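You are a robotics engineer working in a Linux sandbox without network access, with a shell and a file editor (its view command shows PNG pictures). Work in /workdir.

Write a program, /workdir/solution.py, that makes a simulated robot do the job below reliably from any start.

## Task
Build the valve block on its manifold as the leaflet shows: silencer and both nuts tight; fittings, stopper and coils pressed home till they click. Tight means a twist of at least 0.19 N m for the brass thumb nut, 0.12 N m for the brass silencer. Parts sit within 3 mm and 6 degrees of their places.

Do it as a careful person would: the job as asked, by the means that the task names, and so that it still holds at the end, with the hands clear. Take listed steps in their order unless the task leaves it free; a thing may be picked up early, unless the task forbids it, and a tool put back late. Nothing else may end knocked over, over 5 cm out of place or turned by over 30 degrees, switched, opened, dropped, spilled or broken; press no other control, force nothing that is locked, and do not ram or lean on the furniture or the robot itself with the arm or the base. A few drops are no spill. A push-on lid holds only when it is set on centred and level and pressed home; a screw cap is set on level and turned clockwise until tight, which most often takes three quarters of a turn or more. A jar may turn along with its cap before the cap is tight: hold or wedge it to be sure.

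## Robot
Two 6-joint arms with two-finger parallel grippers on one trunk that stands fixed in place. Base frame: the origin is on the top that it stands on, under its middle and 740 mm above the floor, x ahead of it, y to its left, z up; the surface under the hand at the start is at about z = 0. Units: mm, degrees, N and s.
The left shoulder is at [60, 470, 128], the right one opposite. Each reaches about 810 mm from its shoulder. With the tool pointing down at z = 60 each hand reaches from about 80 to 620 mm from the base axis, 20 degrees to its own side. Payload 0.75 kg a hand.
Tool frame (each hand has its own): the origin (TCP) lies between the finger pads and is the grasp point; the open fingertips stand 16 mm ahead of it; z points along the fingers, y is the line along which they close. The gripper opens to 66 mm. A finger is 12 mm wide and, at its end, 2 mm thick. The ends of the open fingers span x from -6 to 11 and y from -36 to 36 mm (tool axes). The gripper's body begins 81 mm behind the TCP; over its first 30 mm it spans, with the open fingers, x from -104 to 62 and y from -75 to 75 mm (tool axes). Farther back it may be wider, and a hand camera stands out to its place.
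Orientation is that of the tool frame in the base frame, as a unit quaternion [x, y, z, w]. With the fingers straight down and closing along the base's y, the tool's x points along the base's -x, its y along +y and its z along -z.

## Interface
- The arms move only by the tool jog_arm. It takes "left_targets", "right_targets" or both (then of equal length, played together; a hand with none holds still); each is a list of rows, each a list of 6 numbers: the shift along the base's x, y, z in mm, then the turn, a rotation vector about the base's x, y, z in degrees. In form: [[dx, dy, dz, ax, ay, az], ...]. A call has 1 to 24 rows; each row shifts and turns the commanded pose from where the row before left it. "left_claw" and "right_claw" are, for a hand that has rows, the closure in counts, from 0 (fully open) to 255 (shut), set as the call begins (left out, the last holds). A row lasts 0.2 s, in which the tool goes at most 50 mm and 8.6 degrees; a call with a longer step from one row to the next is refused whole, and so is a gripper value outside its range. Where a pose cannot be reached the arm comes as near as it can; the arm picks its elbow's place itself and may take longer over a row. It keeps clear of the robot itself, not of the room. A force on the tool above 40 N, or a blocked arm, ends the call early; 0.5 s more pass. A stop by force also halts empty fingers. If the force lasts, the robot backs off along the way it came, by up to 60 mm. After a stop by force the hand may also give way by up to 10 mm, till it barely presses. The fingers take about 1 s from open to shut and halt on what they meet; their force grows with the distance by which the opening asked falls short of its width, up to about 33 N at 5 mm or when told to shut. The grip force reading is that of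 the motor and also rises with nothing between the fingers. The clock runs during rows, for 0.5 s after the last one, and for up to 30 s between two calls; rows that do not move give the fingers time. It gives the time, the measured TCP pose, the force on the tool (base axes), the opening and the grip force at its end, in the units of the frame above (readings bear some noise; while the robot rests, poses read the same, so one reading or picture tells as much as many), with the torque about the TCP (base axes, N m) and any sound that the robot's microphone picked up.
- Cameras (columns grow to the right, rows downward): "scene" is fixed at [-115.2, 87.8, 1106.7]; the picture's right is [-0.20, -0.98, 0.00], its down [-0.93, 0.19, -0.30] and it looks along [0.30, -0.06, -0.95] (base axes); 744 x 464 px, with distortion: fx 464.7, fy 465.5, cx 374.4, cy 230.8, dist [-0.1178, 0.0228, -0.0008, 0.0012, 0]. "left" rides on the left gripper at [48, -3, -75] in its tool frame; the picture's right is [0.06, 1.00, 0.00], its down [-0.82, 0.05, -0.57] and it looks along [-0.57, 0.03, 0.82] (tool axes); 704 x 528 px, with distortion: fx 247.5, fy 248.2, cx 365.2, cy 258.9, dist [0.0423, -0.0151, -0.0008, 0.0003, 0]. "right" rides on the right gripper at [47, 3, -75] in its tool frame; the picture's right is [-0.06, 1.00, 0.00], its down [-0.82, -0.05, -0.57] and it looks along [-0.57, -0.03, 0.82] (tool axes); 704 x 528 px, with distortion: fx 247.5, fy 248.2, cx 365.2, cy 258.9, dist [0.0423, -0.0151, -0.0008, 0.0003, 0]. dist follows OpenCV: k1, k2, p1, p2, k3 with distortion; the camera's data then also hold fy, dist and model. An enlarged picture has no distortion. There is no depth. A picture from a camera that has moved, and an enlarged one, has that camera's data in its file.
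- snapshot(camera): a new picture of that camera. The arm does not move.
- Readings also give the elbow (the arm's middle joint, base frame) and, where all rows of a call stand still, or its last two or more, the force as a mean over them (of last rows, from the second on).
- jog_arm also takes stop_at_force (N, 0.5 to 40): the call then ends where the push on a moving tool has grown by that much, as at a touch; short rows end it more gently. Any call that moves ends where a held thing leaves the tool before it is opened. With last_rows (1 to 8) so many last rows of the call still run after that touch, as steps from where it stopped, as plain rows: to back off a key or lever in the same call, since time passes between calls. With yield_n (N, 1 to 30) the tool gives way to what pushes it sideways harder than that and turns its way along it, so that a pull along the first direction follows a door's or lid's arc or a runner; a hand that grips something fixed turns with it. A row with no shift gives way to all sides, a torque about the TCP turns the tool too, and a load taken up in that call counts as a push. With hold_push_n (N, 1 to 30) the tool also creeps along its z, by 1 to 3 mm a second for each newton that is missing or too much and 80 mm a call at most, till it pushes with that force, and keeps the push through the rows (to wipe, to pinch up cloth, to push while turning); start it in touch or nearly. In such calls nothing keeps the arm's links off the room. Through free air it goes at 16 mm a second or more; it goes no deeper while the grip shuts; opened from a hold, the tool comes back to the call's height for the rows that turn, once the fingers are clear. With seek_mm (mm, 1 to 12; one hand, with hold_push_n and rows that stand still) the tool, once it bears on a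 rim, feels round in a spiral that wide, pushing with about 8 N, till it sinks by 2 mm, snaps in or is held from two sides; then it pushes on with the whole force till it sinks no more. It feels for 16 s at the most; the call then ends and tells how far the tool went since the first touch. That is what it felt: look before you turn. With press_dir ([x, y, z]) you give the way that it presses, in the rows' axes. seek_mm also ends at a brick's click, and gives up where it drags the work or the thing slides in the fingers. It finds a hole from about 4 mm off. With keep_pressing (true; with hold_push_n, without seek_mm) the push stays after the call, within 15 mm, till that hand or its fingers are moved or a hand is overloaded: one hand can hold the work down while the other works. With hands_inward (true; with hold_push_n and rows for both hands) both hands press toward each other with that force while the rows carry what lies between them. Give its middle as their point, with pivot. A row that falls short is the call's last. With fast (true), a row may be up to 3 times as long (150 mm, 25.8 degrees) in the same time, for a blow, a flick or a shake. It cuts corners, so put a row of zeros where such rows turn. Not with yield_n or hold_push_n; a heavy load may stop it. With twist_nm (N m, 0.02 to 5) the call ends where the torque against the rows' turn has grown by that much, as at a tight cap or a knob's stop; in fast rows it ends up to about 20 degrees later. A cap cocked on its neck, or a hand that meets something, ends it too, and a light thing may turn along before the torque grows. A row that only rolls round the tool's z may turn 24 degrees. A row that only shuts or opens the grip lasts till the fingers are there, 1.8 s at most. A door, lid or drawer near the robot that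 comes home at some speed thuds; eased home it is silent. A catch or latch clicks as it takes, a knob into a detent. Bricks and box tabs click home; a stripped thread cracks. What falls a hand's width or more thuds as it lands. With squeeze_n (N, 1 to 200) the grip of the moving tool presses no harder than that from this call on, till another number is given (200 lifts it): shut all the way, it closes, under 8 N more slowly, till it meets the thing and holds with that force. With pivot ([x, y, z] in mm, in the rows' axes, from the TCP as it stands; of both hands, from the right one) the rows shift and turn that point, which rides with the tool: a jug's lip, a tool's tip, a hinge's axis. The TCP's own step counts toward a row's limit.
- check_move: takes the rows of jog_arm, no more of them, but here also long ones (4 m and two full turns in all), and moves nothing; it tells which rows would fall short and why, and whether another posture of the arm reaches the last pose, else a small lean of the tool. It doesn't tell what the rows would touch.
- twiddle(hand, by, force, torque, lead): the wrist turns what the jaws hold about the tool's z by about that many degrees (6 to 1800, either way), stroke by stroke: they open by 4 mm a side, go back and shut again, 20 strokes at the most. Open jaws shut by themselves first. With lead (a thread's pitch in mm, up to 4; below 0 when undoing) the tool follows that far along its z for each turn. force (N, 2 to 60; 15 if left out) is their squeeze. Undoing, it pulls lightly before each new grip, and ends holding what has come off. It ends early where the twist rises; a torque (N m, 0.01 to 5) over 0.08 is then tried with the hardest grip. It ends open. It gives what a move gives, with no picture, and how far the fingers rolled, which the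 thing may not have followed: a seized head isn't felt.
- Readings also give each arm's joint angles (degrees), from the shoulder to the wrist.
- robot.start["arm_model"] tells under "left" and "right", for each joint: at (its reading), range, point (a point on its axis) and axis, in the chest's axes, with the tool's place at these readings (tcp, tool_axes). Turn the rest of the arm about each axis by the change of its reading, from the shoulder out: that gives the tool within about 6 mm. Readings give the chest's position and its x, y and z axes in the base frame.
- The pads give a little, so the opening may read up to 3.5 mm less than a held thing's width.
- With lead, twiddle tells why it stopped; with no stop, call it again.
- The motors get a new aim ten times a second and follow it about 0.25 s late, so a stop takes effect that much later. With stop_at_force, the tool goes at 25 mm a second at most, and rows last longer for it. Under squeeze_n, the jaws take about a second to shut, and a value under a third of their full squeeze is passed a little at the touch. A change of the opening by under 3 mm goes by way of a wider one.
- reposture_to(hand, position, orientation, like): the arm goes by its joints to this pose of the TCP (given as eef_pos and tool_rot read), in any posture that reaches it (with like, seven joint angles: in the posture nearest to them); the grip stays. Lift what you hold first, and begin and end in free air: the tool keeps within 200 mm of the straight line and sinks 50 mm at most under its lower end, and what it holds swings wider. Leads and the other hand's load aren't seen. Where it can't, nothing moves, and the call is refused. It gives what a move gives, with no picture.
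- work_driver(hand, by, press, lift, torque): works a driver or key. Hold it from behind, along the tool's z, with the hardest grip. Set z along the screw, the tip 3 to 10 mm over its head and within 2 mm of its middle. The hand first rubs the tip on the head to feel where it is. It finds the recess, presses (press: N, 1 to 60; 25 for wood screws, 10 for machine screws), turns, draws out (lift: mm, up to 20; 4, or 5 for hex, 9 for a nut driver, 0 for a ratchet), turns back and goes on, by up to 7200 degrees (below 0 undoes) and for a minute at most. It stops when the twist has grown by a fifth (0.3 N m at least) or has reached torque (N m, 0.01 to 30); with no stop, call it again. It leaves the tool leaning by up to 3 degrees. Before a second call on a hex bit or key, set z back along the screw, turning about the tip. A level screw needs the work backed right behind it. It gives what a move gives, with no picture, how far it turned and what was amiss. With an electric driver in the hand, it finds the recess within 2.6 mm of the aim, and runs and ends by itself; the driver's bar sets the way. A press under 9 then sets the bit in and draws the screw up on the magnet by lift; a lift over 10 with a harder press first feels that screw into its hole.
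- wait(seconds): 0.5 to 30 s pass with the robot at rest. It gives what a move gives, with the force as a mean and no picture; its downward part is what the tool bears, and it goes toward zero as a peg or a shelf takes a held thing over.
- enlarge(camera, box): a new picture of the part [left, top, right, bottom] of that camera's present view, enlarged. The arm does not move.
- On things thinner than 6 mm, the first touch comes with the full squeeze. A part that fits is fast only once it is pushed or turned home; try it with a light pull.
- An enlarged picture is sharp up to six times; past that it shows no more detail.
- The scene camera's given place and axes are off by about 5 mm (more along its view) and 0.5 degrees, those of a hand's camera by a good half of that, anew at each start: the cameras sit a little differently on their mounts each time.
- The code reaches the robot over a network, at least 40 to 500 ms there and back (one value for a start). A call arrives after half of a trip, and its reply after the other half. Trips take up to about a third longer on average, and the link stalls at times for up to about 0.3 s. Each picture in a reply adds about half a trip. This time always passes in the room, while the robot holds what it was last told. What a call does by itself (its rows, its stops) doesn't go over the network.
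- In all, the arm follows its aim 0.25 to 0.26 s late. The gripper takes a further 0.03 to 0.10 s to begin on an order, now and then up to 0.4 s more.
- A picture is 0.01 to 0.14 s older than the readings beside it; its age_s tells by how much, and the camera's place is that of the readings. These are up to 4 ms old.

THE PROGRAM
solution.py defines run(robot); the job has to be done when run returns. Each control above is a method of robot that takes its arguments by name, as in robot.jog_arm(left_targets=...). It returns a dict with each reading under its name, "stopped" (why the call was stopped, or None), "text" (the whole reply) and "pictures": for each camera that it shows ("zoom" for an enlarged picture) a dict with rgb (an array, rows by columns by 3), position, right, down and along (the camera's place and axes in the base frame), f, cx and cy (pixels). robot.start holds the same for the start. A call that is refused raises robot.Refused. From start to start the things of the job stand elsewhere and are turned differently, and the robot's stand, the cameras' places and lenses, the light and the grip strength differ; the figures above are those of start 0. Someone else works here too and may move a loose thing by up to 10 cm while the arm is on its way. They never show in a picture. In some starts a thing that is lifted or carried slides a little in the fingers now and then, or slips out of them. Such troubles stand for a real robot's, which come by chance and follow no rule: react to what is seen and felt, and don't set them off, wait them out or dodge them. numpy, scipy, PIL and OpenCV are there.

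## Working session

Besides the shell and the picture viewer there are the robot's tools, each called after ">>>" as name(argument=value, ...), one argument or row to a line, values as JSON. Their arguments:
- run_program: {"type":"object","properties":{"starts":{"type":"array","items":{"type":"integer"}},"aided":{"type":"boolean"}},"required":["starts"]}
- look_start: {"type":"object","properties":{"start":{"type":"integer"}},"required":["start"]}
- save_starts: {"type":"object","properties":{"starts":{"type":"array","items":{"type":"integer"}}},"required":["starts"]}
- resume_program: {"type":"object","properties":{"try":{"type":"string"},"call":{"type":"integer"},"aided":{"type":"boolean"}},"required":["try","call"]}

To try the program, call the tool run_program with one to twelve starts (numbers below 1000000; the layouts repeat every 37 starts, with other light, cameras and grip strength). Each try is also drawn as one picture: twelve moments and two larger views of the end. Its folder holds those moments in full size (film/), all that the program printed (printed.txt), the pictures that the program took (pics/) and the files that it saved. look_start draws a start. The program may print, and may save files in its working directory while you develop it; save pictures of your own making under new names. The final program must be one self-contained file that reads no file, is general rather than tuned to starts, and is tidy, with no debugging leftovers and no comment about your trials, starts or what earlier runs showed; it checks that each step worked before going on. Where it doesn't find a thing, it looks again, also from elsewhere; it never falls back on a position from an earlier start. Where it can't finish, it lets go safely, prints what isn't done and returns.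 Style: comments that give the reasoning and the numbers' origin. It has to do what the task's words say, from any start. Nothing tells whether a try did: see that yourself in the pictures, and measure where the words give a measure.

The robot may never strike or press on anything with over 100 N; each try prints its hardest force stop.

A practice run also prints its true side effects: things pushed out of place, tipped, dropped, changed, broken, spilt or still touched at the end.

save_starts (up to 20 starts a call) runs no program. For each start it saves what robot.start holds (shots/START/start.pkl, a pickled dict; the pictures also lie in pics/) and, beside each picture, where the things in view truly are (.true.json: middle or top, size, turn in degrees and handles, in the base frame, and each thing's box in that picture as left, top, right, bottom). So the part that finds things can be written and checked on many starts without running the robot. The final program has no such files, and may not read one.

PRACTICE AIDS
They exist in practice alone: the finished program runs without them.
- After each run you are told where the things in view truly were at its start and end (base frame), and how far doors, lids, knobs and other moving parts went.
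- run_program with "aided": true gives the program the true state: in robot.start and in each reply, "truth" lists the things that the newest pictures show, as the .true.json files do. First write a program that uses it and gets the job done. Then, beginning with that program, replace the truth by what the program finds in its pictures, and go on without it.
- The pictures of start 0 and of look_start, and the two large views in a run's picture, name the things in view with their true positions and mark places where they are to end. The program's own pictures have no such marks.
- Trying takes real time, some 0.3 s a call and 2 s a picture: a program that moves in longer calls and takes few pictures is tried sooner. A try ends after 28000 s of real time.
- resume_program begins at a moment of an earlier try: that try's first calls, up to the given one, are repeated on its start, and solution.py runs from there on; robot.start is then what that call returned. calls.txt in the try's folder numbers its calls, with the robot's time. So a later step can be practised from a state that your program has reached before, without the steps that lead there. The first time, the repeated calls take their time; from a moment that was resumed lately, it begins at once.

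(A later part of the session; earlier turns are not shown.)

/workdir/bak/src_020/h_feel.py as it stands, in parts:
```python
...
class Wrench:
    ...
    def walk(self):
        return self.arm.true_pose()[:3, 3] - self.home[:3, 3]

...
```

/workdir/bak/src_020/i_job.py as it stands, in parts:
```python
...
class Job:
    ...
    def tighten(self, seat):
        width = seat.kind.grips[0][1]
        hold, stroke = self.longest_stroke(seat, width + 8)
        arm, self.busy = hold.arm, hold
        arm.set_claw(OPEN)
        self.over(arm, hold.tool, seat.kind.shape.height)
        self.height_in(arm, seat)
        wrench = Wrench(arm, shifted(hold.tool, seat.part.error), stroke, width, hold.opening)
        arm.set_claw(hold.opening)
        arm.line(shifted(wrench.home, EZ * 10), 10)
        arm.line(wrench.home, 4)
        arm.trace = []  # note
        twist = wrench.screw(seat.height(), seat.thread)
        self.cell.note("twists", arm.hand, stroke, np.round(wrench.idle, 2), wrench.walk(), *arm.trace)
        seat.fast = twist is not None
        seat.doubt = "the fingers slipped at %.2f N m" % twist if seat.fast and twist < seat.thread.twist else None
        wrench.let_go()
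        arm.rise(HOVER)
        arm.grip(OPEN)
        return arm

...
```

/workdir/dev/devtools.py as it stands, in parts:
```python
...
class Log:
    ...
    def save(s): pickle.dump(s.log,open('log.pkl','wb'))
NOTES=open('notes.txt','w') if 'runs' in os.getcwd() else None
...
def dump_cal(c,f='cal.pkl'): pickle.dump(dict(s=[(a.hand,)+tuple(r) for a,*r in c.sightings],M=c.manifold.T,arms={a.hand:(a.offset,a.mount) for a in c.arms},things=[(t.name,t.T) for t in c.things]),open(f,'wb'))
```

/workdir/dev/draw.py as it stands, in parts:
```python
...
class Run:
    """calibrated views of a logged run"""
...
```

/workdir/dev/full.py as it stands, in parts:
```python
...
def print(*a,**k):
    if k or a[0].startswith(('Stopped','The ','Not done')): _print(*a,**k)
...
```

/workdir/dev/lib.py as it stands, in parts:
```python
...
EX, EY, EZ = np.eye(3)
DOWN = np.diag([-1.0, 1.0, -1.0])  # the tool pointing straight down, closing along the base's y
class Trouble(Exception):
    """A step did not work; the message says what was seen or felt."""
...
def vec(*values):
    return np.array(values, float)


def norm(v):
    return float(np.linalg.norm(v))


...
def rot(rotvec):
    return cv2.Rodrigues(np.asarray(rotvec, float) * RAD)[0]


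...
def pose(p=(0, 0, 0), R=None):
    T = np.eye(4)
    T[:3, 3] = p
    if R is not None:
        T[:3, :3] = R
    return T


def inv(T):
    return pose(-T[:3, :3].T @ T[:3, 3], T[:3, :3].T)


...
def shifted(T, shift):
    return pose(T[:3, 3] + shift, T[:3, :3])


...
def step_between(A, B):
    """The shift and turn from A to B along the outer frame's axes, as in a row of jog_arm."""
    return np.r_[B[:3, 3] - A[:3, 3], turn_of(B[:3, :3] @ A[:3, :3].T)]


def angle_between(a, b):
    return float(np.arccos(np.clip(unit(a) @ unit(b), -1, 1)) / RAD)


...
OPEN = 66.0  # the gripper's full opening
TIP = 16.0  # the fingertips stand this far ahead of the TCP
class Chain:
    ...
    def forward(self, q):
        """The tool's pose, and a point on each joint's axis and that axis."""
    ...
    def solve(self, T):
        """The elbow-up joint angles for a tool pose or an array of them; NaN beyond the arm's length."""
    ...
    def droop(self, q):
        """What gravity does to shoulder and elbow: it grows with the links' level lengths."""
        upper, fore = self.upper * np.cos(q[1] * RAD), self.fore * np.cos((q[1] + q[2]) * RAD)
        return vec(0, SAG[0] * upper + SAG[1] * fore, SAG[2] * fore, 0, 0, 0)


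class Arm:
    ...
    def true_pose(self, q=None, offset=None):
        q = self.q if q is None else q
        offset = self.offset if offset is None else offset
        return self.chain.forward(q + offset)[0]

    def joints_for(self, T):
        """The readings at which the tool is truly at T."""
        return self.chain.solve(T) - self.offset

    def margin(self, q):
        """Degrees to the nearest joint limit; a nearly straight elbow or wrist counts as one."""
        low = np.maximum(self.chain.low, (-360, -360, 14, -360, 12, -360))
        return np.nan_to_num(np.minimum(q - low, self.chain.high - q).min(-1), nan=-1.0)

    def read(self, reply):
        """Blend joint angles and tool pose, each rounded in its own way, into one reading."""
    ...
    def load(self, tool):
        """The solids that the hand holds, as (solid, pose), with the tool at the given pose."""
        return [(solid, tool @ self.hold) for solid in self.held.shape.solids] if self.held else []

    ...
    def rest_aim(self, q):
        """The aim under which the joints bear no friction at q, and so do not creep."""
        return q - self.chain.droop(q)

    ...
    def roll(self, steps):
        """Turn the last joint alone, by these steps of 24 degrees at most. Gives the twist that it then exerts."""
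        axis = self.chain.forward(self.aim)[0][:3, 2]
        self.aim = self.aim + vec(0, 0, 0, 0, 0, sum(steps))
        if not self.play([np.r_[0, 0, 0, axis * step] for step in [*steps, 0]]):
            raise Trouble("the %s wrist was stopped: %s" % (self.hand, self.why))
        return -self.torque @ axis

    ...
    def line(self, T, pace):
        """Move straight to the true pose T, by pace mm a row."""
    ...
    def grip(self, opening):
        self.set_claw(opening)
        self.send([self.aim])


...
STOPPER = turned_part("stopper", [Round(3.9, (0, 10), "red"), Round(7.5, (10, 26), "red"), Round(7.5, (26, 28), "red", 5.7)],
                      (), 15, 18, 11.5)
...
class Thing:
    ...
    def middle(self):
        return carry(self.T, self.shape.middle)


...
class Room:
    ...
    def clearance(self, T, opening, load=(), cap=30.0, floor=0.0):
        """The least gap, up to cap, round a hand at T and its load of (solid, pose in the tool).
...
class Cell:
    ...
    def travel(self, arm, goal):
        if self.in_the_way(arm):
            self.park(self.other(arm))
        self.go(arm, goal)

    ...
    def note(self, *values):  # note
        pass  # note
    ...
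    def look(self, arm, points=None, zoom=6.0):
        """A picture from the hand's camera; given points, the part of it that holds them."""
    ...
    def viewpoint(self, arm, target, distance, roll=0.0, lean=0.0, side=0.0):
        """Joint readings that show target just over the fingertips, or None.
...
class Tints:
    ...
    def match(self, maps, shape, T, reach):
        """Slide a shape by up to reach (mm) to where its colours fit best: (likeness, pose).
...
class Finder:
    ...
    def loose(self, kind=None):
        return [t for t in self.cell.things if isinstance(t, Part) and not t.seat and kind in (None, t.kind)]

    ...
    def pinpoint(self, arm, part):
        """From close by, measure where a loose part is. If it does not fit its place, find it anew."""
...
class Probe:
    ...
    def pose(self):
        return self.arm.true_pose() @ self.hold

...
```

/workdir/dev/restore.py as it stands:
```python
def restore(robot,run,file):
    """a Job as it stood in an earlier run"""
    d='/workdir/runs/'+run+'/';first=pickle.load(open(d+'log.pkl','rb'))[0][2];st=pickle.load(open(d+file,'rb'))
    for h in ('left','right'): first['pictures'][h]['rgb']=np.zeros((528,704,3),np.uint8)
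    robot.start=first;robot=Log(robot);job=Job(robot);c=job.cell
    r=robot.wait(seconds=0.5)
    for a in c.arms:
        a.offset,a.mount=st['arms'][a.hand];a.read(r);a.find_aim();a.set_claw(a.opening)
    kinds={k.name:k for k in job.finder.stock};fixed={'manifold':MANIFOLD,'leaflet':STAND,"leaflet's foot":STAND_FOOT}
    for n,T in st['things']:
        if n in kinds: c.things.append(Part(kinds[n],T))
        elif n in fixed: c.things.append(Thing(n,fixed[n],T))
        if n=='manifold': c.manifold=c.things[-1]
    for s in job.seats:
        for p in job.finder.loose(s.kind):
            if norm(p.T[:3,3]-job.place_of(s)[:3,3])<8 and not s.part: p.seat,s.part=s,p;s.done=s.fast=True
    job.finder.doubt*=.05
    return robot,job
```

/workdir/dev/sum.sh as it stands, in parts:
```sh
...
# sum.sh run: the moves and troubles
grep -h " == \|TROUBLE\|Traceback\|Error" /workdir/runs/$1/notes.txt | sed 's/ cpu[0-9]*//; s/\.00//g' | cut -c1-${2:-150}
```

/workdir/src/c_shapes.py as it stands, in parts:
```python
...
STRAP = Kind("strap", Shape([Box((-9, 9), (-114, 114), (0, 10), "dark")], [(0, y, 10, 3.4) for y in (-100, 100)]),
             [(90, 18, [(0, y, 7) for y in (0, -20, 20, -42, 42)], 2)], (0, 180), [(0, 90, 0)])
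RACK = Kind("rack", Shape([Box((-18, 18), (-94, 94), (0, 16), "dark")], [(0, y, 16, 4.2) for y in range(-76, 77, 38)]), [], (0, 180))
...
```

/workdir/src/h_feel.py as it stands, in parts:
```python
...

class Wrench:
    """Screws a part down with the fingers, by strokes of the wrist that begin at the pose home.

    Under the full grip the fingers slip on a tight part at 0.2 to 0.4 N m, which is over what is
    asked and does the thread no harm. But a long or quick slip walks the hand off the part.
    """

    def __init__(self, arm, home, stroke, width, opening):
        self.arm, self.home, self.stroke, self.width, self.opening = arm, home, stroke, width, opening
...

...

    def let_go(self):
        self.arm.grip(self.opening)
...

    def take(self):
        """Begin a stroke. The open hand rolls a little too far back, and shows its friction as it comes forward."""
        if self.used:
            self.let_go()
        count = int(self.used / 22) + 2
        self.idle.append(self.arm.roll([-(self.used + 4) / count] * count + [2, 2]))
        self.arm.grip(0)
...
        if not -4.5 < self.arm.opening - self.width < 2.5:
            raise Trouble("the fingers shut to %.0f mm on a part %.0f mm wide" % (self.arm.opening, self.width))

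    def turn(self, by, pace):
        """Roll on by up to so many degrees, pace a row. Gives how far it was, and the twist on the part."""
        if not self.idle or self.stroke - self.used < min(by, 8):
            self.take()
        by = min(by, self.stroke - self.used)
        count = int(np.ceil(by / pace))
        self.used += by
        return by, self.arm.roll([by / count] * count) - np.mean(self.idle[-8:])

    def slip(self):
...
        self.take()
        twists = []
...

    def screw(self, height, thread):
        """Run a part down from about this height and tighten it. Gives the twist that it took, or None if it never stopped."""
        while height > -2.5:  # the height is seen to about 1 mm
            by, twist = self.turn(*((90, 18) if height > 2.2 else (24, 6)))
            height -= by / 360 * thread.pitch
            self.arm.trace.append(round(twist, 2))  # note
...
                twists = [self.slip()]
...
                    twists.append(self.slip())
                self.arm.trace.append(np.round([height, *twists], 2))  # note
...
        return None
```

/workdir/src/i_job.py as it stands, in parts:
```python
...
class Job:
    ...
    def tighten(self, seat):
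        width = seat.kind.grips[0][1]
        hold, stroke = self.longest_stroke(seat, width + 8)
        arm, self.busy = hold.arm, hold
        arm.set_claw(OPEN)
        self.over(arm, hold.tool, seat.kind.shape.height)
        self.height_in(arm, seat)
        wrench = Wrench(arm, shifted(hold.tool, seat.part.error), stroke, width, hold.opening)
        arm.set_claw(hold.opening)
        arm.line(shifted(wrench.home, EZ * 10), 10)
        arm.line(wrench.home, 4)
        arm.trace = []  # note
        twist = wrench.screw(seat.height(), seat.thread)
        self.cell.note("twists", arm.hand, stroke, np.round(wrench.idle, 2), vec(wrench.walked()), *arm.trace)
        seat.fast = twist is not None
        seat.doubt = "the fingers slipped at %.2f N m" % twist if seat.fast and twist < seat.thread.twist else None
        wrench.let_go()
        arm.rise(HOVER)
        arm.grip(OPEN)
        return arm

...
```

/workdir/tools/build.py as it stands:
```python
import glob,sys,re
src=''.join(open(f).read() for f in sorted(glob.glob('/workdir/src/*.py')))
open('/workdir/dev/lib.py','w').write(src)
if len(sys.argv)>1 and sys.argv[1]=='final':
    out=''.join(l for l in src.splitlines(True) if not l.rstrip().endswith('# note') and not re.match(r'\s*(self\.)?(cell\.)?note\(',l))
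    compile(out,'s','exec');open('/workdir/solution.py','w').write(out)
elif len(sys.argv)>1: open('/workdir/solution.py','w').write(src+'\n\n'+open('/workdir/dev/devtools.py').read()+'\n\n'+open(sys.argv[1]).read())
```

```bash
cd /workdir
python3 - <<'E'
p='src/h_feel.py';s=open(p).read()
a=s.index('class Wrench:')
s=s[:a]+'''class Wrench:
    """Screws a part down with the fingers, by strokes of the wrist that begin at the pose home.

    Under the full grip the fingers slip on a tight part at 0.2 to 0.4 N m, which is over what is
    asked and does the thread no harm. But a long or quick slip walks the hand off the part.
    """

    def __init__(self, arm, home, stroke, width, opening):
        self.arm, self.home, self.stroke, self.width, self.opening = arm, home, stroke, width, opening
        self.used, self.anchor = 0.0, None  # the degrees rolled since the fingers shut, and where they did
        self.idle = []  # the twists that the joint's friction alone has shown

    def walked(self):
        return norm((self.arm.true_pose()[:3, 3] - self.anchor)[:2])

    def let_go(self):
        self.arm.grip(self.opening)
        back = (self.home - self.arm.true_pose())[:3, 3]
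        if norm(back) > 2:
            self.arm.line(shifted(self.arm.true_pose(), back), 3)

    def take(self):
        """Begin a stroke. The open hand rolls a little too far back, and shows its friction as it comes forward."""
        if self.used:
            self.let_go()
        count = int(self.used / 22) + 2
        self.idle.append(self.arm.roll([-(self.used + 4) / count] * count + [2, 2]))
        self.arm.grip(0)
        self.used, self.anchor = 0.0, self.arm.true_pose()[:3, 3]
        if not -4.5 < self.arm.opening - self.width < 2.5:
            raise Trouble("the fingers shut to %.0f mm on a part %.0f mm wide" % (self.arm.opening, self.width))

    def turn(self, by, pace):
        """Roll on by up to so many degrees, pace a row. Gives how far it was, and the twist on the part."""
        if not self.idle or self.stroke - self.used < min(by, 8):
            self.take()
        by = min(by, self.stroke - self.used)
        count = int(np.ceil(by / pace))
        self.used += by
        return by, self.arm.roll([by / count] * count) - np.mean(self.idle[-8:])

    def slip(self):
        """The most twist that a new grip gives. It peaks once a facet, every 30 degrees; a reading has 0.03 N m of noise."""
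        self.take()
        twists = []
        while len(twists) < 2 or len(twists) < 8 and self.walked() < 4:
            twists.append(self.turn(4, 2)[1])
        return np.convolve(twists, (0.5, 0.5), "valid").max()

    def screw(self, height, thread):
        """Run a part down from about this height and tighten it. Gives the twist that it took, or None if it never stopped."""
        while height > -2.5:  # the height is seen to about 1 mm
            by, twist = self.turn(*((90, 18) if height > 2.2 else (24, 6)))
            height -= by / 360 * thread.pitch
            self.arm.trace.append(round(twist, 2))  # note
            if twist > 0.12 or self.walked() > 3:
                twists = [self.slip()]
                while max(twists) > 0.12 and len(twists) < (3 if max(twists) > thread.twist + 0.08 else 7):
                    twists.append(self.slip())
                self.arm.trace.append(np.round([height, *twists], 2))  # note
                if sum(twist > 0.12 for twist in twists) > 1:
                    return np.mean(sorted(twists)[-2:])
                height -= 30 * len(twists) / 360 * thread.pitch
        return None
'''
open(p,'w').write(s)
p='src/i_job.py';s=open(p).read()
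s=s.replace("np.round(wrench.idle, 2), wrench.walk(), *arm.trace)","np.round(wrench.idle, 2), vec(wrench.walked()), *arm.trace)")
open(p,'w').write(s)
E
for r in 1 3; do grep -v "try\|blob" runs/020_start$r/notes.txt | sed -n '/== strap/,$p' | sed 's/ cpu[0-9]*//' | cut -c1-330 | head -32; echo; done
```

```text
c581 t837 == strap strap @(426.1 224.4 -0.4 h-0 t0) left lean 0.00 w 18 cost 9.80 home
c585 t847 pinpoint strap 0.88 0.91 @(425.5 225.3 -0.6 h-0 t0) [-0.64  0.88 -0.25  0.15 -0.   -0.16]
c588 t852 gripped strap [-0.23  0.   -0.83] 18.00 20.00
c591 t857 in hand strap 0.98 186 [0.11 0.82 0.89 0.01 6.89 0.18] 18.00
c593 t859 in hand strap 0.98 185 [-0.26  0.02  0.42  0.15  3.55 -0.02] 17.60
c593 t859 sight 1.00 46 [-0.13  0.24  0.05  0.06  0.   -0.01]
c595 t863 centred [ 0.18 -0.13 26.22  0.04 -0.02  0.02]
c599 t872 felt False [-8.21  1.59 14.4   1.39  1.22  1.17] tool [ 1.87 -8.15 -0.16] 2 [ 0.  -0.3 26.3] [-4.9  0.4 21.1] [-8.2  1.6 14.4]
c603 t876 in hand strap 0.93 181 [ 0.3   0.05  1.75 -0.   10.48 -0.83] 18.00
c605 t878 in hand strap 0.93 175 [-0.   -0.02  1.12  0.17 10.69  0.23] 18.00
c607 t880 in hand strap 0.83 174 [ 2.29  0.03  0.09  0.05 11.01 -0.2 ] 17.70
c607 t880 TROUBLE the strap has slid too far in the fingers
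c609 t884 TROUBLE again the strap slipped out of the fingers
c703 t999 TROUBLE no strap was found
c710 t1007 TROUBLE no hand can get at the strap
c710 t1007 TROUBLE no hand can get at the strap
c710 t1007 TROUBLE no hand can get at the strap
c710 t1007 TROUBLE no hand can get at the strap
c710 t1007 TROUBLE no hand can get at the strap
c710 t1007 TROUBLE no hand can get at the strap
c710 t1007 TROUBLE no hand can get at the strap
c710 t1007 TROUBLE no hand can get at the strap
c710 t1007 TROUBLE no hand can get at the strap
c710 t1007 TROUBLE no hand can get at the strap

c706 t841 == strap strap @(420.0 213.2 -0.9 h9 t0) left lean 0.00 w 18 cost 9.68 home
c710 t850 pinpoint strap 0.92 0.95 @(417.0 213.6 -1.1 h9 t0) [-2.87  0.85 -0.19  0.31 -0.    0.02]
c713 t855 gripped strap [ 1.   -0.32 -1.16] 17.60 32.80
c716 t860 in hand strap 0.98 183 [-0.33 -0.15  2.98  0.2   6.78 -0.33] 17.60
c718 t862 in hand strap 0.88 173 [-0.34  0.09  1.04  0.17  8.5  -0.19] 17.60
c720 t864 in hand strap 0.87 165 [ 1.73 -0.   -0.35 -0.05 10.99 -0.61] 17.60
c722 t866 in hand strap 0.79 162 [ 0.04  0.05  0.67  0.16 11.75  0.06] 17.20
c722 t866 TROUBLE the strap has slid too far in the fingers
c725 t872 TROUBLE again the strap slipped out of the fingers
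c758 t894 == strap thumb nut @(422.3 -161.6 -0.1 h0 t0) right lean 0.00 w 26 cost 1.28 @(170.0 -60.0 0.0 h75 t0)
c761 t902 pinpoint thumb nut 0.89 0.97 @(421.4 -161.3 0.0 h0 t0) [-0.92  0.32  0.13  0.   -0.06 -0.  ]
c764 t907 gripped thumb nut [ 0.85 -1.03 -1.13] 24.50 33.00
c767 t912 in hand thumb nut 0.97 212 [-0.49 -0.39  0.07  0.06 -0.11  0.01] 24.50
c772 t918 set down thumb nut [ 2.01 -1.73 -1.26 -0.48 -0.52  0.41]
c787 t923 TROUBLE no hand can get at the strap
c798 t923 TROUBLE no hand can get at the strap
c809 t923 TROUBLE no hand can get at the strap
c820 t923 TROUBLE no hand can get at the strap
c831 t923 TROUBLE no hand can get at the strap
c842 t923 TROUBLE no hand can get at the strap
c853 t923 TROUBLE no hand can get at the strap
c864 t923 TROUBLE no hand can get at the strap
c875 t923 TROUBLE no hand can get at the strap
c886 t923 TROUBLE no hand can get at the strap
```

```bash
cd /workdir/dev; python3 - <<'E'
from draw import *
import re
for s in (0,5,18,31,1,3,7,9,10,11,13):
    R=Run('020_start%d'%s);L=open(R.d+'notes.txt').read().splitlines();out=[]
    for k,l in enumerate(L):
        m=re.match(r'c(\d+) .* pinpoint strap .*@\((\S+) (\S+) (\S+) h(\S+) t',l)
        if m: T=pose(vec(*map(float,m.group(2,3,4))),rot(EZ*float(m[5])))
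        m=re.match(r'c(\d+) .* gripped strap',l)
        if m:
            n,kk,r=R.log[int(m[1])];h='left' if 'left_targets' in kk else 'right';a=R.A[h];a.read(r);G=inv(T)@a.true_pose();out.append('| %s y%.0f z%.0f lean%.0f'%(h[0],G[1,3],G[2,3],angle_between(G[:3,2],-EZ)))
        m=re.match(r'c(\d+) .* in hand strap \S+ \S+ \[(.*)\]',l)
        if m: out.append('%.1f'%float(m[2].split()[4]))
        m=re.match(r'c(\d+) .* felt (\S+) .*\] (\d+) \[',l)
        if m and out and not any('nut' in x for x in L[k-6:k]) and any('strap' in x for x in L[k-4:k]): out.append('felt:%s/%s'%(m[2],m[3]))
    print(s,*out)
E
```

```text
0 | l y1 z20 lean0 0.1 felt:False/4 -0.9 felt:True/8 1.1
5 | l y0 z20 lean0 0.1 | r y-0 z18 lean0 -1.3 felt:True/4 -0.1
18 | r y20 z20 lean0 0.2 felt:True/11 1.0
31 | l y43 z18 lean5 -0.8 felt:True/1 -2.9
1 | l y42 z19 lean0 6.9 3.5 felt:False/2 10.5 10.7 11.0
3 | l y43 z19 lean0 6.8 8.5 11.0 11.8
7 | l y1 z19 lean0 0.5 felt:True/6 0.1
9 | l y-0 z17 lean0 -0.1 | r y-1 z18 lean0 -0.1 felt:True/2 -0.2
10 | l y-42 z18 lean1 1.0 felt:True/1 0.0
11 | l y-2 z20 lean1 0.4 felt:False/8 -2.1 felt:True/8 1.2
13 | l y-41 z19 lean0 0.0 felt:True/2 -0.1
```

View /workdir/runs/020_start3/film.png

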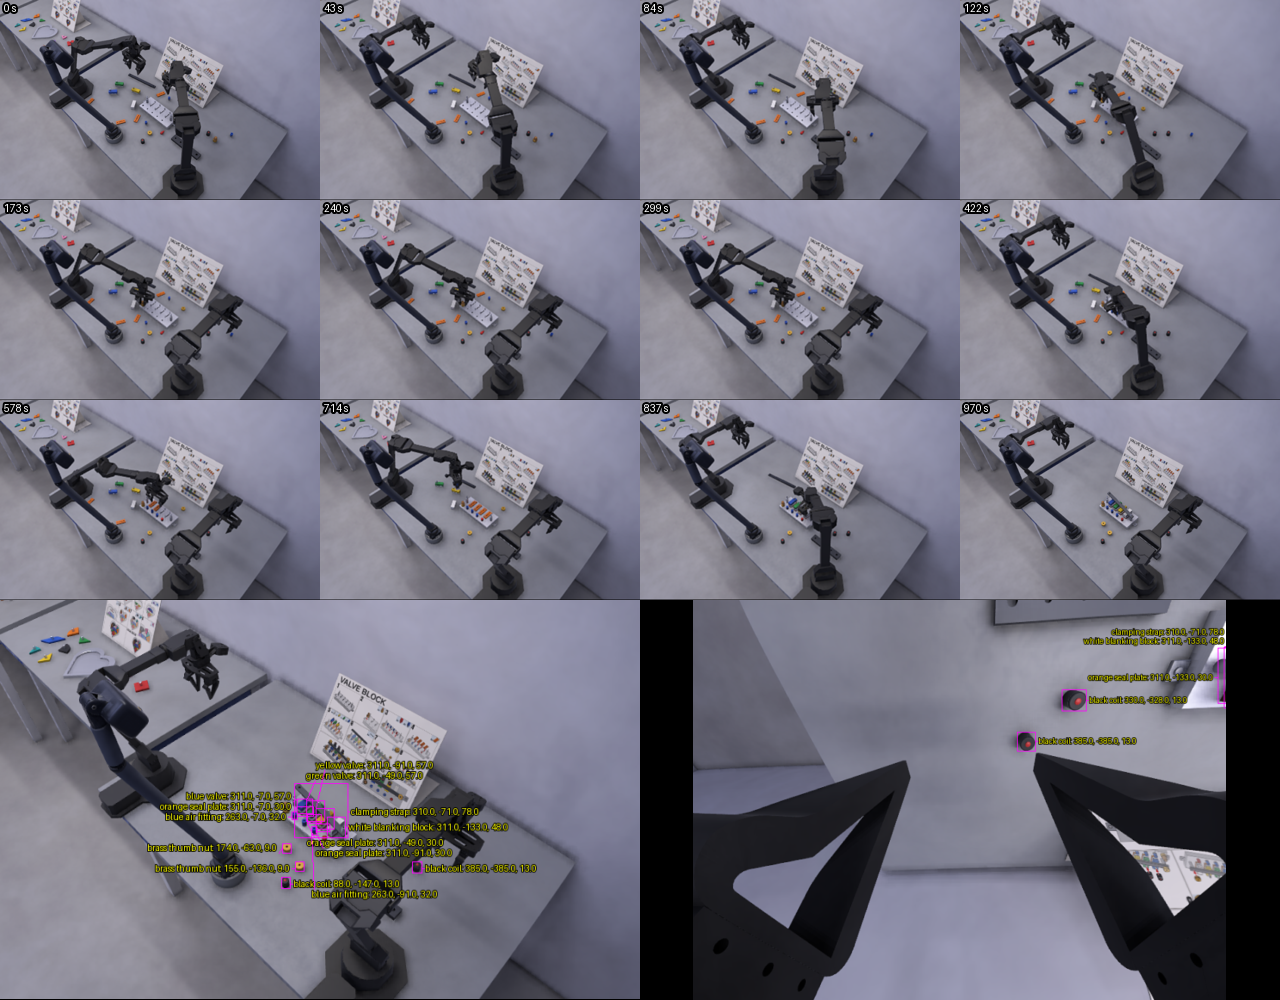

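```bash
cd /workdir; sed -i 's/for y in (0, -20, 20, -42, 42)\], 2)/for y in (0, -12, 12)], 2)/' src/c_shapes.py; grep -v "try\|blob" runs/020_start12/notes.txt | sed -n '/== stopper/,$p' | sed 's/ cpu[0-9]*//' | cut -c1-200 | head -24; grep "stopper" runs/020_start12/notes.txt | head -5 | cut -c1-200; python3 - <<'E'
import pickle,numpy as np
np.set_printoptions(suppress=True,precision=1)
st=pickle.load(open('/workdir/runs/020_start12/cal.pkl','rb'))
print([(n,T[:3,3].round()) for n,T in st['things'] if n in('stopper','manifold','rack','leaflet')])
log=pickle.load(open('/workdir/runs/020_start12/log.pkl','rb'))
for i in range(322,332):
    n,k,r=log[i]
    print(i,n,r.get('right_eef_pos'),r.get('right_joint angles'),r['text'][:230].replace('\n',' ') if n=='check_move' or 'out of reach' in r['text'] else '')
E
```

```text
c637 t524 == stopper blanking block @(95.8 -37.2 -0.2 h45 t1) right lean 10.00 w 56 cost 14.41 @(350.0 -90.0 0.0 h-90 t0)
c640 t536 pinpoint blanking block 0.83 0.91 @(95.5 -37.6 -0.7 h45 t1) [-0.46  0.01 -0.5  -0.28  0.01 -0.06]
c643 t541 gripped blanking block [-1.97 -1.13 -0.96] 55.20 22.00
c646 t546 in hand blanking block 0.74 389 [ 0.06  0.35 -0.25 -0.45 -0.36 -0.01] 55.20
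c651 t552 set down blanking block [ 0.68  1.11  0.38 -0.19  0.31 -0.01]
c702 t557 TROUBLE no hand can get at the stopper
c749 t557 TROUBLE no hand can get at the stopper
c796 t557 TROUBLE no hand can get at the stopper
c843 t557 TROUBLE no hand can get at the stopper
c890 t557 TROUBLE no hand can get at the stopper
c937 t557 TROUBLE no hand can get at the stopper
c984 t557 TROUBLE no hand can get at the stopper
c1031 t557 TROUBLE no hand can get at the stopper
c1078 t557 TROUBLE no hand can get at the stopper
c1125 t557 TROUBLE no hand can get at the stopper
c1172 t557 TROUBLE no hand can get at the stopper
c48 t75 cpu12   try stopper 0.96 0.58 1.00 True @(-28.9 -73.6 7.5 h134 t88)
c48 t75 cpu12   try stopper 0.90 0.76 1.00 True @(-34.5 -67.9 -1.2 h0 t0)
c48 t75 cpu12   try stopper 0.82 0.40 0.98 True @(-53.7 -48.6 7.2 h-45 t88)
c48 t75 cpu12 blob red [-33. -67.  15.] 17.55 stopper
c637 t524 cpu41 == stopper blanking block @(95.8 -37.2 -0.2 h45 t1) right lean 10.00 w 56 cost 14.41 @(350.0 -90.0 0.0 h-90 t0)
[('manifold', array([262., -21.,  26.])), ('leaflet', array([462., -35.,   9.])), ('rack', array([ 178., -295.,    0.])), ('stopper', array([-35., -68.,  -1.]))]
322 check_move None None right hand would fall short: row 12 (row 12: the arm would meet the robot's body; short by 18.0 mm and 1.0 degrees; no clear posture reaches the last pose from here)
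323 check_move None None every row is in reach
324 check_move None None every row is in reach
325 jog_arm [181.7, -420.5, 97.1] [27.3, -20.6, 0.0, 140.6, -3.4, 83.5, -3.1] time: 438.7 left_eef_pos: [317.6, 471.5, 231.3] left_tool_rot: [0.023, 1.0, 0.0, -0.009] left_wrist_force: [0.0, 0.3, 0.4] left_ft_torque: [0.0, -0.01, 0.03] left_opening: 65.8 left_grip_force: 0.0 left_joint angles: [-0.3, -18.5,
326 wait [181.6, -420.7, 96.8] [27.2, -20.6, 0.0, 140.6, -3.4, 83.5, -3.1] 
327 jog_arm [181.2, -420.8, 96.0] [27.2, -20.3, 0.0, 140.6, -3.4, 83.4, -3.1] time: 441.3 left_eef_pos: [317.6, 471.5, 231.3] left_tool_rot: [0.023, 1.0, 0.0, -0.009] left_wrist_force: [0.1, -0.3, -0.4] left_ft_torque: [0.02, 0.0, 0.0] left_opening: 65.8 left_grip_force: 0.1 left_joint angles: [-0.3, -18.5,
328 wait [181.3, -420.7, 95.9] [27.2, -20.3, 0.0, 140.6, -3.4, 83.4, -3.1] 
329 jog_arm [181.2, -420.7, 95.8] [27.2, -20.3, 0.0, 140.6, -3.4, 83.4, -3.1] 
330 jog_arm [180.4, -421.8, 139.6] [27.1, -25.1, 0.0, 135.1, -3.5, 93.5, -3.6] 
331 jog_arm [180.4, -421.8, 139.7] [27.1, -25.1, 0.0, 135.1, -3.5, 93.5, -3.6] 
```

View /workdir/runs/020_start12/film.png

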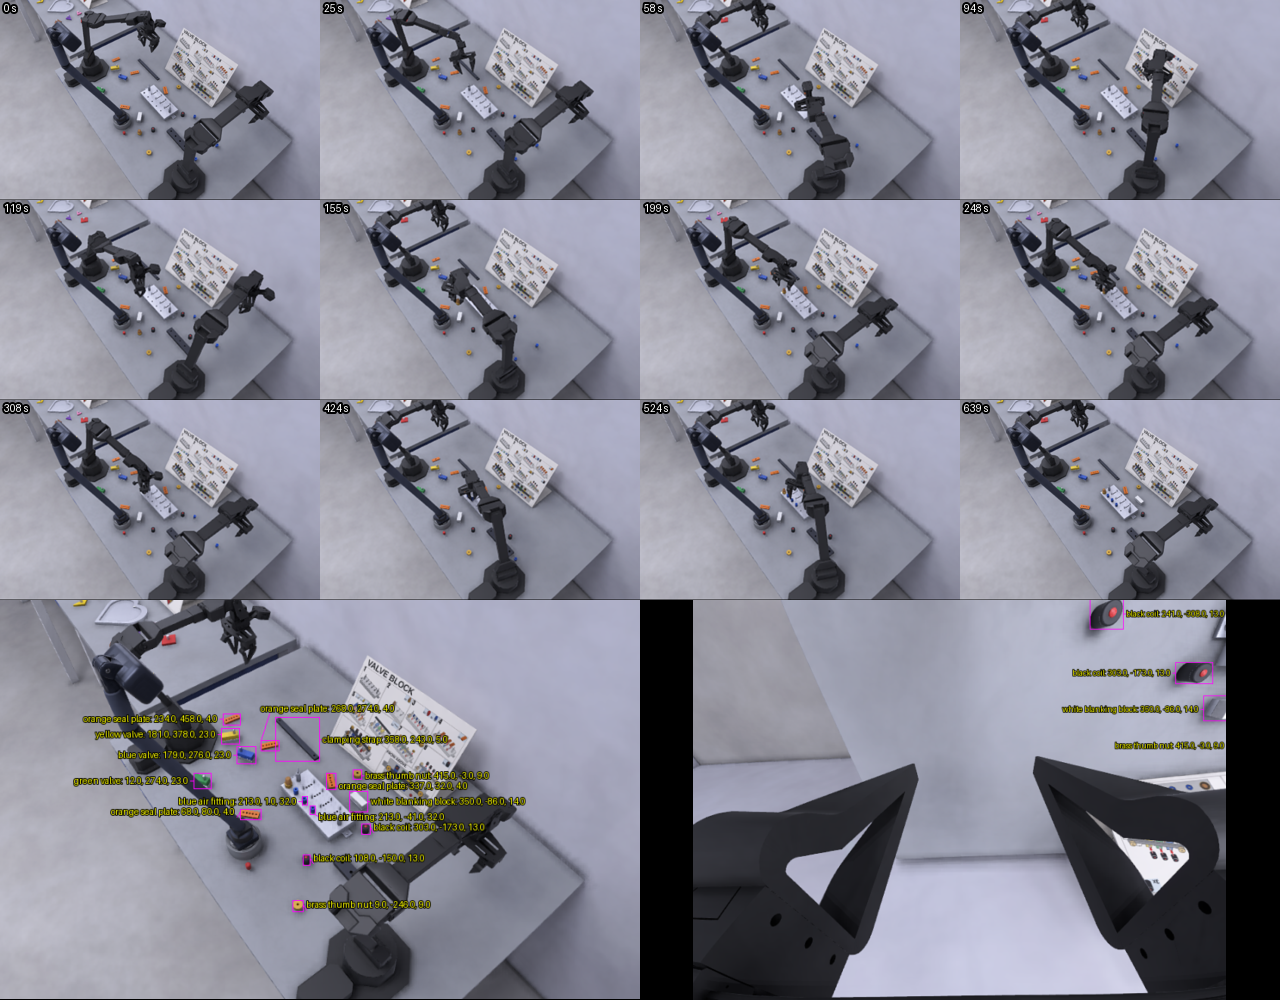

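```bash
cd /workdir/dev; cat plans.py | head -40; python3 - <<'E'
from draw import *
R=Run('020_start12');a=R.A['right']
import collections
last=None
for i in range(651,703):
    n,k,r=R.log[i]
    if n=='jog_arm' or n=='wait': a.read(r)
    if n=='check_move':
        h=list(k)[0][:-8];rows=np.array(k[h+'_targets']);A=R.A[h];A.read(R.log[655][2] if 0 else [x for x in R.log[:i] if 'left_opening' in x[2]][-1][2])
        T=A.chain.forward(A.rest_aim(A.q))[0]
        for w in rows: T=pose(T[:3,3]+w[:3],rot(w[3:])@T[:3,:3])
        q=A.chain.solve(T);T=A.true_pose(q+A.chain.droop(q))
        print(i,h[0],T[:3,3].round(),'z',T[:3,2].round(2),'x',T[:3,0].round(2),r['text'][-120:].split('(')[-1][:90])
E
```

```text
# offline: plan the whole job on replayed surveys
from replay import *
for n in sys.argv[1].split(','):
    try: c0=pickle.load(open('/tmp/%s.pkl'%n,'rb'))
    except Exception:
        c,f,R=replay(n);c0=[(t.name,t.T) for t in c.things];pickle.dump(c0,open('/tmp/%s.pkl'%n,'wb'))
    R=Run(n);R.check_move=lambda **k:{'text':''};J=Job(R);c=J.cell
    for a in c.arms: a.offset,a.mount=R.cal['arms'][a.hand]
    c.manifold=Thing('manifold',MANIFOLD,R.M);c.things.append(c.manifold);K={k.name:k for k in J.finder.stock}
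    for name,T in c0:
        if name in K: c.things.append(Part(K[name],T))
        elif name=='leaflet': c.things+=[Thing(name,STAND,T),Thing('foot',STAND_FOOT,T@inv(LEAFLET_LEAN))]
    out=[];t=time.process_time()
    for s in J.seats:
        o=s.name[:3]+':'
        for k in range(5):
            try: m=J.planner.plan(J.finder.loose(s.kind),s)
            except Trouble as e: o+=str(e);break
            o+='%s%.0f%s(%.0f)'%(m.take.arm.hand[0],m.take.grasp.lean,'W'*(m.take.grasp.width>50),m.cost);m.part.T=m.leave.T
            if m.home:
                m.part.seat=s;s.part=m.part
                if s.thread: h,st=J.longest_stroke(s,s.kind.grips[0][1]+8);o+='%s%d'%(h.arm.hand[0].upper(),st)
                break
            o+='[%.0f,%.0f,t%.0f]'%(*m.leave.T[:2,3],tilt_of(m.leave.T))
        out.append(o)
    print(n,R.M[:2,3].round(),'cpu %.0f'%(time.process_time()-t),' '.join(out))
656 r [-40. -70.  25.] z [ 0.44  0.25 -0.86] x [0.75 0.43 0.5 ] the arm would meet the robot's body; short by 16.0 mm and 9.0 degrees; another posture of 
657 r [-39. -71.  25.] z [ 0.36  0.35 -0.86] x [0.61 0.61 0.5 ] he arm would meet the robot's body; short by 25.0 mm and 13.0 degrees; another posture of 
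658 r [-38. -72.  25.] z [ 0.25  0.43 -0.86] x [0.43 0.75 0.5 ] he arm would meet the robot's body; short by 31.0 mm and 18.0 degrees; another posture of 
659 r [-36. -73.  26.] z [ 0.13  0.49 -0.86] x [0.22 0.84 0.5 ] he arm would meet the robot's body; short by 35.0 mm and 21.0 degrees; another posture of 
660 r [-35. -73.  25.] z [ 0.    0.5  -0.86] x [-0.    0.86  0.5 ] posture reaches the last pose from here; it does with the tool turned by [1.0, -13.0, -8.0
661 r [-40. -70.  26.] z [ 0.44  0.25 -0.86] x [0.75 0.43 0.5 ] the arm would meet the robot's body; short by 16.0 mm and 9.0 degrees; another posture of 
662 r [-39. -72.  26.] z [ 0.36  0.35 -0.86] x [0.61 0.61 0.5 ] he arm would meet the robot's body; short by 25.0 mm and 13.0 degrees; another posture of 
663 r [-38. -73.  26.] z [ 0.25  0.43 -0.86] x [0.43 0.75 0.5 ] he arm would meet the robot's body; short by 31.0 mm and 18.0 degrees; another posture of 
664 r [-36. -73.  26.] z [ 0.13  0.49 -0.86] x [0.22 0.84 0.5 ] he arm would meet the robot's body; short by 35.0 mm and 21.0 degrees; another posture of 
665 r [-35. -74.  26.] z [ 0.    0.5  -0.86] x [-0.    0.86  0.5 ] posture reaches the last pose from here; it does with the tool turned by [1.0, -13.0, -8.0
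666 r [-41. -71.  25.] z [ 0.5   0.29 -0.82] x [0.71 0.41 0.58] he arm would meet the robot's body; short by 20.0 mm and 10.0 degrees; another posture of 
667 r [-40. -72.  25.] z [ 0.41  0.41 -0.82] x [0.58 0.58 0.58] he arm would meet the robot's body; short by 27.0 mm and 15.0 degrees; another posture of 
668 r [-38. -73.  25.] z [ 0.29  0.5  -0.82] x [0.41 0.71 0.58] he arm would meet the robot's body; short by 32.0 mm and 18.0 degrees; another posture of 
669 r [-37. -74.  25.] z [ 0.15  0.56 -0.82] x [0.21 0.79 0.58] he arm would meet the robot's body; short by 34.0 mm and 20.0 degrees; another posture of 
670 r [-41. -71.  26.] z [ 0.5   0.29 -0.82] x [0.71 0.41 0.58] he arm would meet the robot's body; short by 20.0 mm and 10.0 degrees; another posture of 
671 r [-40. -72.  26.] z [ 0.41  0.41 -0.82] x [0.58 0.58 0.58] he arm would meet the robot's body; short by 27.0 mm and 15.0 degrees; another posture of 
672 r [-39. -74.  26.] z [ 0.29  0.5  -0.82] x [0.41 0.71 0.58] he arm would meet the robot's body; short by 33.0 mm and 19.0 degrees; another posture of 
673 r [-37. -74.  26.] z [ 0.15  0.56 -0.82] x [0.21 0.79 0.58] he arm would meet the robot's body; short by 34.0 mm and 20.0 degrees; another posture of 
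674 r [-42. -71.  25.] z [ 0.56  0.32 -0.76] x [0.66 0.38 0.65] he arm would meet the robot's body; short by 23.0 mm and 12.0 degrees; another posture of 
675 r [-41. -73.  25.] z [ 0.46  0.46 -0.76] x [0.54 0.54 0.65] he arm would meet the robot's body; short by 30.0 mm and 17.0 degrees; another posture of 
676 r [-39. -74.  25.] z [ 0.32  0.56 -0.76] x [0.38 0.66 0.65] he arm would meet the robot's body; short by 35.0 mm and 20.0 degrees; another posture of 
677 r [-37. -75.  25.] z [ 0.17  0.62 -0.76] x [0.2  0.74 0.64] he arm would meet the robot's body; short by 34.0 mm and 19.0 degrees; another posture of 
678 r [-42. -71.  25.] z [ 0.56  0.32 -0.76] x [0.66 0.38 0.65] he arm would meet the robot's body; short by 23.0 mm and 12.0 degrees; another posture of 
679 r [-43. -69.  25.] z [ 0.62  0.17 -0.76] x [0.74 0.2  0.65]  posture reaches the last pose from here; it does with the tool turned by [11.0, 3.0, 10.0
680 r [-41. -73.  25.] z [ 0.46  0.46 -0.76] x [0.54 0.54 0.65] he arm would meet the robot's body; short by 30.0 mm and 17.0 degrees; another posture of 
681 r [-39. -74.  25.] z [ 0.32  0.56 -0.76] x [0.38 0.66 0.65] he arm would meet the robot's body; short by 35.0 mm and 20.0 degrees; another posture of 
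682 r [-37. -75.  25.] z [ 0.17  0.62 -0.76] x [0.2  0.74 0.64] he arm would meet the robot's body; short by 34.0 mm and 19.0 degrees; another posture of 
683 r [-41. -74.  24.] z [ 0.5   0.5  -0.71] x [-0.5 -0.5 -0.7] the arm would meet the robot's body; short by 16.0 mm and 3.0 degrees; another posture of 
684 r [-39. -75.  24.] z [ 0.35  0.61 -0.71] x [-0.35 -0.62 -0.7 ]  the arm would meet the robot's body; short by 9.0 mm and 2.0 degrees; another posture of 
685 r [-37. -76.  24.] z [ 0.18  0.68 -0.71] x [-0.18 -0.69 -0.7 ] the arm would meet the robot's body; short by 33.0 mm and 7.0 degrees; another posture of 
686 r [-41. -74.  24.] z [ 0.5   0.5  -0.71] x [-0.5 -0.5 -0.7] the arm would meet the robot's body; short by 16.0 mm and 3.0 degrees; another posture of 
687 r [-39. -75.  24.] z [ 0.35  0.61 -0.71] x [-0.35 -0.62 -0.7 ]  the arm would meet the robot's body; short by 9.0 mm and 2.0 degrees; another posture of 
688 r [-37. -76.  24.] z [ 0.18  0.68 -0.71] x [-0.18 -0.69 -0.7 ] the arm would meet the robot's body; short by 33.0 mm and 7.0 degrees; another posture of 
689 r [-44. -72.  23.] z [ 0.66  0.38 -0.65] x [-0.56 -0.32 -0.76] the arm would meet the robot's body; short by 29.0 mm and 6.0 degrees; another posture of 
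690 r [-42. -74.  23.] z [ 0.54  0.54 -0.65] x [-0.46 -0.46 -0.76] the arm would meet the robot's body; short by 21.0 mm and 5.0 degrees; another posture of 
691 r [-45. -70.  23.] z [ 0.74  0.2  -0.64] x [-0.62 -0.17 -0.76] the arm would meet the robot's body; short by 10.0 mm and 2.0 degrees; another posture of 
692 r [-40. -76.  23.] z [ 0.38  0.66 -0.65] x [-0.32 -0.56 -0.76] the arm would meet the robot's body; short by 13.0 mm and 3.0 degrees; another posture of 
693 r [-37. -77.  23.] z [ 0.2   0.74 -0.65] x [-0.17 -0.62 -0.76] the arm would meet the robot's body; short by 39.0 mm and 8.0 degrees; another posture of 
694 r [-30. -76.  23.] z [-0.38  0.66 -0.65] x [ 0.32 -0.56 -0.76] sture reaches the last pose from here; it does with the tool turned by [11.0, -16.0, -23.0
695 r [-35. -77.  23.] z [ 0.    0.76 -0.65] x [ 0.   -0.65 -0.76]  the arm would meet the robot's body; short by 4.0 mm and 1.0 degrees; another posture of 
696 r [-44. -73.  23.] z [ 0.71  0.41 -0.58] x [-0.5  -0.29 -0.82]  the arm would meet the robot's body; short by 4.0 mm and 1.0 degrees; another posture of 
697 r [-43. -75.  23.] z [ 0.58  0.58 -0.58] x [-0.41 -0.41 -0.82] the arm would meet the robot's body; short by 27.0 mm and 7.0 degrees; another posture of 
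698 r [-45. -70.  23.] z [ 0.79  0.21 -0.58] x [-0.56 -0.15 -0.82] the arm would meet the robot's body; short by 11.0 mm and 2.0 degrees; another posture of 
699 r [-40. -77.  23.] z [ 0.41  0.71 -0.58] x [-0.29 -0.5  -0.82] the arm would meet the robot's body; short by 19.0 mm and 5.0 degrees; another posture of 
700 r [-38. -78.  23.] z [ 0.21  0.79 -0.58] x [-0.15 -0.56 -0.82] he arm would meet the robot's body; short by 43.0 mm and 10.0 degrees; another posture of 
701 r [-29. -77.  23.] z [-0.41  0.71 -0.58] x [ 0.29 -0.5  -0.82] posture reaches the last pose from here; it does with the tool turned by [5.0, -7.0, -12.0
702 r [-35. -78.  23.] z [ 0.    0.82 -0.58] x [ 0.   -0.58 -0.82]  the arm would meet the robot's body; short by 9.0 mm and 2.0 degrees; another posture of 
```

```bash
cd /workdir; python3 - <<'E'
import pickle
log=pickle.load(open('/workdir/runs/020_start12/log.pkl','rb'))
for i in (656,660,695): print(log[i][2]['text'])
print([ (i,log[i][0]) for i in range(650,657)])
E
cat > dev/x13.py <<'E'
exec(open('/workdir/dev/restore.py').read())
import re
def run(robot):
  try:
    robot,job=restore(robot,'020_start12','cal.pkl');note=job.cell.note;c=job.cell;arm=c.arms[1];part=job.finder.loose(STOPPER)[0]
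    q=c.viewpoint(arm,part.middle(),170,0,25);c.travel(arm,q);c.look(arm);job.finder.pinpoint(arm,part)
    q=c.viewpoint(arm,vec(0,-40,40),250,0,55);c.travel(arm,q);c.look(arm)
    c.travel(arm,arm.joints_for(pose((-20,-200,130),DOWN)))
    room=c.room(part,part.T)
    for claw in (OPEN,22):
     arm.grip(claw)
     for lean in (0,15,30,45,55,-15,-30,-45,-55):
      out=[]
      for yaw in range(0,360,15):
        R=rot(EZ*yaw)@rot(EY*lean)@DOWN;T=pose(part.T[:3,3]*(1,1,0)+EZ*21-R[:,2]*(TIP-3),R);q=arm.joints_for(T)
        if arm.margin(q)<3: continue
        gap=room.clearance(T,23,cap=30,floor=-20)
        if gap<-25: continue
        stops=[arm.chain.forward(x)[0] for x in np.r_[np.linspace(arm.aim,arm.rest_aim(arm.joints_for(shifted(T,-R[:,2]*50))),9),[arm.rest_aim(q)]]]
        t=arm.robot.check_move(right_targets=[step_between(a,b).round(3).tolist() for a,b in zip(stops,stops[1:])])['text']
        m=re.findall(r'short by (\S+) mm',t)
        out.append('%d:%.0f/%s%s'%(yaw,gap,m[-1][:-2] if m else 'OK','p' if 'another posture' in t else ''))
      note(claw,'lean',lean,*out)
  except Exception:
    import traceback;traceback.print_exc(file=NOTES);NOTES.flush()
  robot.save();dump_cal(job.cell)
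E
python3 tools/build.py dev/x13.py
```

```text
right hand would fall short: row 8, 9, 10, 11, 12 (row 8: the arm would meet the robot's body; short by 16.0 mm and 9.0 degrees; another posture of the arm reaches the last pose)
right hand would fall short: row 8, 9, 10, 11, 12 (row 8: the arm would meet the robot's body; short by 31.0 mm and 19.0 degrees; no clear posture reaches the last pose from here; it does with the tool turned by [1.0, -13.0, -8.0] degrees about the base axes)
right hand would fall short: row 9, 10, 11, 12 (row 9: the arm would meet the robot's body; short by 4.0 mm and 1.0 degrees; another posture of the arm reaches the last pose)
[(650, 'jog_arm'), (651, 'jog_arm'), (652, 'jog_arm'), (653, 'jog_arm'), (654, 'jog_arm'), (655, 'jog_arm'), (656, 'check_move')]
```

>>> resume_program(
  try="020_start12",
  call=655,
)

```text
start 12: the program ran to its end; ended at 577 s after 63 calls; force stops 0; side effects: none; picture: runs/023_start12/film.png
truly, at the start (base frame, mm): orange seal plate middle [337.0, 32.0, 4.0], turned 153.0 degrees; orange seal plate middle [234.0, 458.0, 4.0], turned -98.0 degrees; orange seal plate middle [268.0, 274.0, 4.0], turned -111.0 degrees; orange seal plate middle [68.0, 80.0, 4.0], turned -139.0 degrees; blue valve middle [179.0, 276.0, 23.0], turned 29.0 degrees; green valve middle [12.0, 274.0, 23.0], turned -150.0 degrees; yellow valve middle [181.0, 378.0, 23.0], turned -116.0 degrees; white blanking block middle [94.0, -39.0, 14.0], turned -45.0 degrees; clamping strap middle [358.0, 243.0, 5.0], turned -91.0 degrees; black coil middle [303.0, -173.0, 13.0], turned -166.0 degrees; black coil middle [108.0, -150.0, 13.0], turned -3.0 degrees; black coil middle [241.0, -308.0, 13.0],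 turned 129.0 degrees; brass thumb nut middle [415.0, -3.0, 9.0], turned 127.0 degrees; brass thumb nut middle [9.0, -246.0, 9.0], turned 102.0 degrees; blue air fitting middle [315.0, -438.0, 16.0], turned 42.0 degrees; blue air fitting middle [174.0, -425.0, 16.0], turned 172.0 degrees
truly, at the end (base frame, mm): orange seal plate middle [337.0, 32.0, 4.0], turned 153.0 degrees; orange seal plate middle [234.0, 458.0, 4.0], turned -98.0 degrees; orange seal plate middle [268.0, 274.0, 4.0], turned -111.0 degrees; orange seal plate middle [68.0, 80.0, 4.0], turned -139.0 degrees; blue valve middle [179.0, 276.0, 23.0], turned 29.0 degrees; green valve middle [12.0, 274.0, 23.0], turned -150.0 degrees; yellow valve middle [181.0, 378.0, 23.0], turned -116.0 degrees; white blanking block middle [350.0, -86.0, 14.0], turned 1.0 degrees; clamping strap middle [358.0, 243.0, 5.0], turned -91.0 degrees; black coil middle [303.0, -173.0, 13.0], turned -166.0 degrees; black coil middle [108.0, -150.0, 13.0], turned -3.0 degrees; black coil middle [241.0, -308.0, 13.0], turned 129.0 degrees; brass thumb nut middle [415.0, -3.0, 9.0], turned 127.0 degrees; brass thumb nut middle [9.0, -246.0, 9.0], turned 102.0 degrees; blue air fitting middle [213.0, 1.0, 32.0], turned 115.0 degrees; blue air fitting middle [213.0, -41.0, 32.0], turned -172.0 degrees
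```

```bash
cd /workdir; grep -v "try\|blob" runs/023_start12/notes.txt | sed 's/ t[0-9]* cpu[0-9]*//' | cut -c1-260; ls runs/023_start12/pics/*.png | tail -5
```

```text
c5 pinpoint stopper 0.67 0.94 @(-31.7 -65.7 -3.3 h0 t0) [ 2.8   2.11 -2.09 -0.01 -0.05  0.  ]
c15 66.00 lean 0 0:-24/17 165:-25/18 180:-24/3 255:-25/17 270:-24/13 345:-25/19
c28 66.00 lean 15 0:-22/17 165:-24/8 180:-19/6 195:-18/2 210:-10/OK 225:-10/OK 240:-15/OK 255:-11/OK 270:-12/21 300:-10/25 315:-20/48 330:-18/9 345:-19/17
c43 66.00 lean 30 0:-20/23 15:-22/10 150:-19/16 165:-19/16 180:-9/9 195:-5/12 210:-0/OK 225:2/OK 240:4/OK 255:4/OK 270:1/6 300:-7/26 315:-11/31 330:-18/47 345:-20/10
c59 66.00 lean 45 0:-19/27 15:-19/17 120:-22/27 135:-20/27 150:-17/3 165:-9/24 180:-3/14 195:-0/4 210:2/OK 225:2/OK 240:5/OK 255:4/OK 300:-2/26 315:-9/34 330:-14/45 345:-20/51
Traceback (most recent call last):
  File "solution.py", line 2376, in run
    t=arm.robot.check_move(right_targets=[step_between(a,b).round(3).tolist() for a,b in zip(stops,stops[1:])])['text']
      ~~~~~~~~~~~~~~~~~~~~^^^^^^^^^^^^^^^^^^^^^^^^^^^^^^^^^^^^^^^^^^^^^^^^^^^^^^^^^^^^^^^^^^^^^^^^^^^^^^^^^^^^^
  File "solution.py", line 2342, in f
    r=getattr(s.r,n)(**k); s.log.append((n,k,s.slim(r))); return r
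Refused: NaN is not a number from -1500 to 1500
runs/023_start12/pics/704_right.png
runs/023_start12/pics/705_right.png
runs/023_start12/pics/706_zoom.png
runs/023_start12/pics/708_right.png
```

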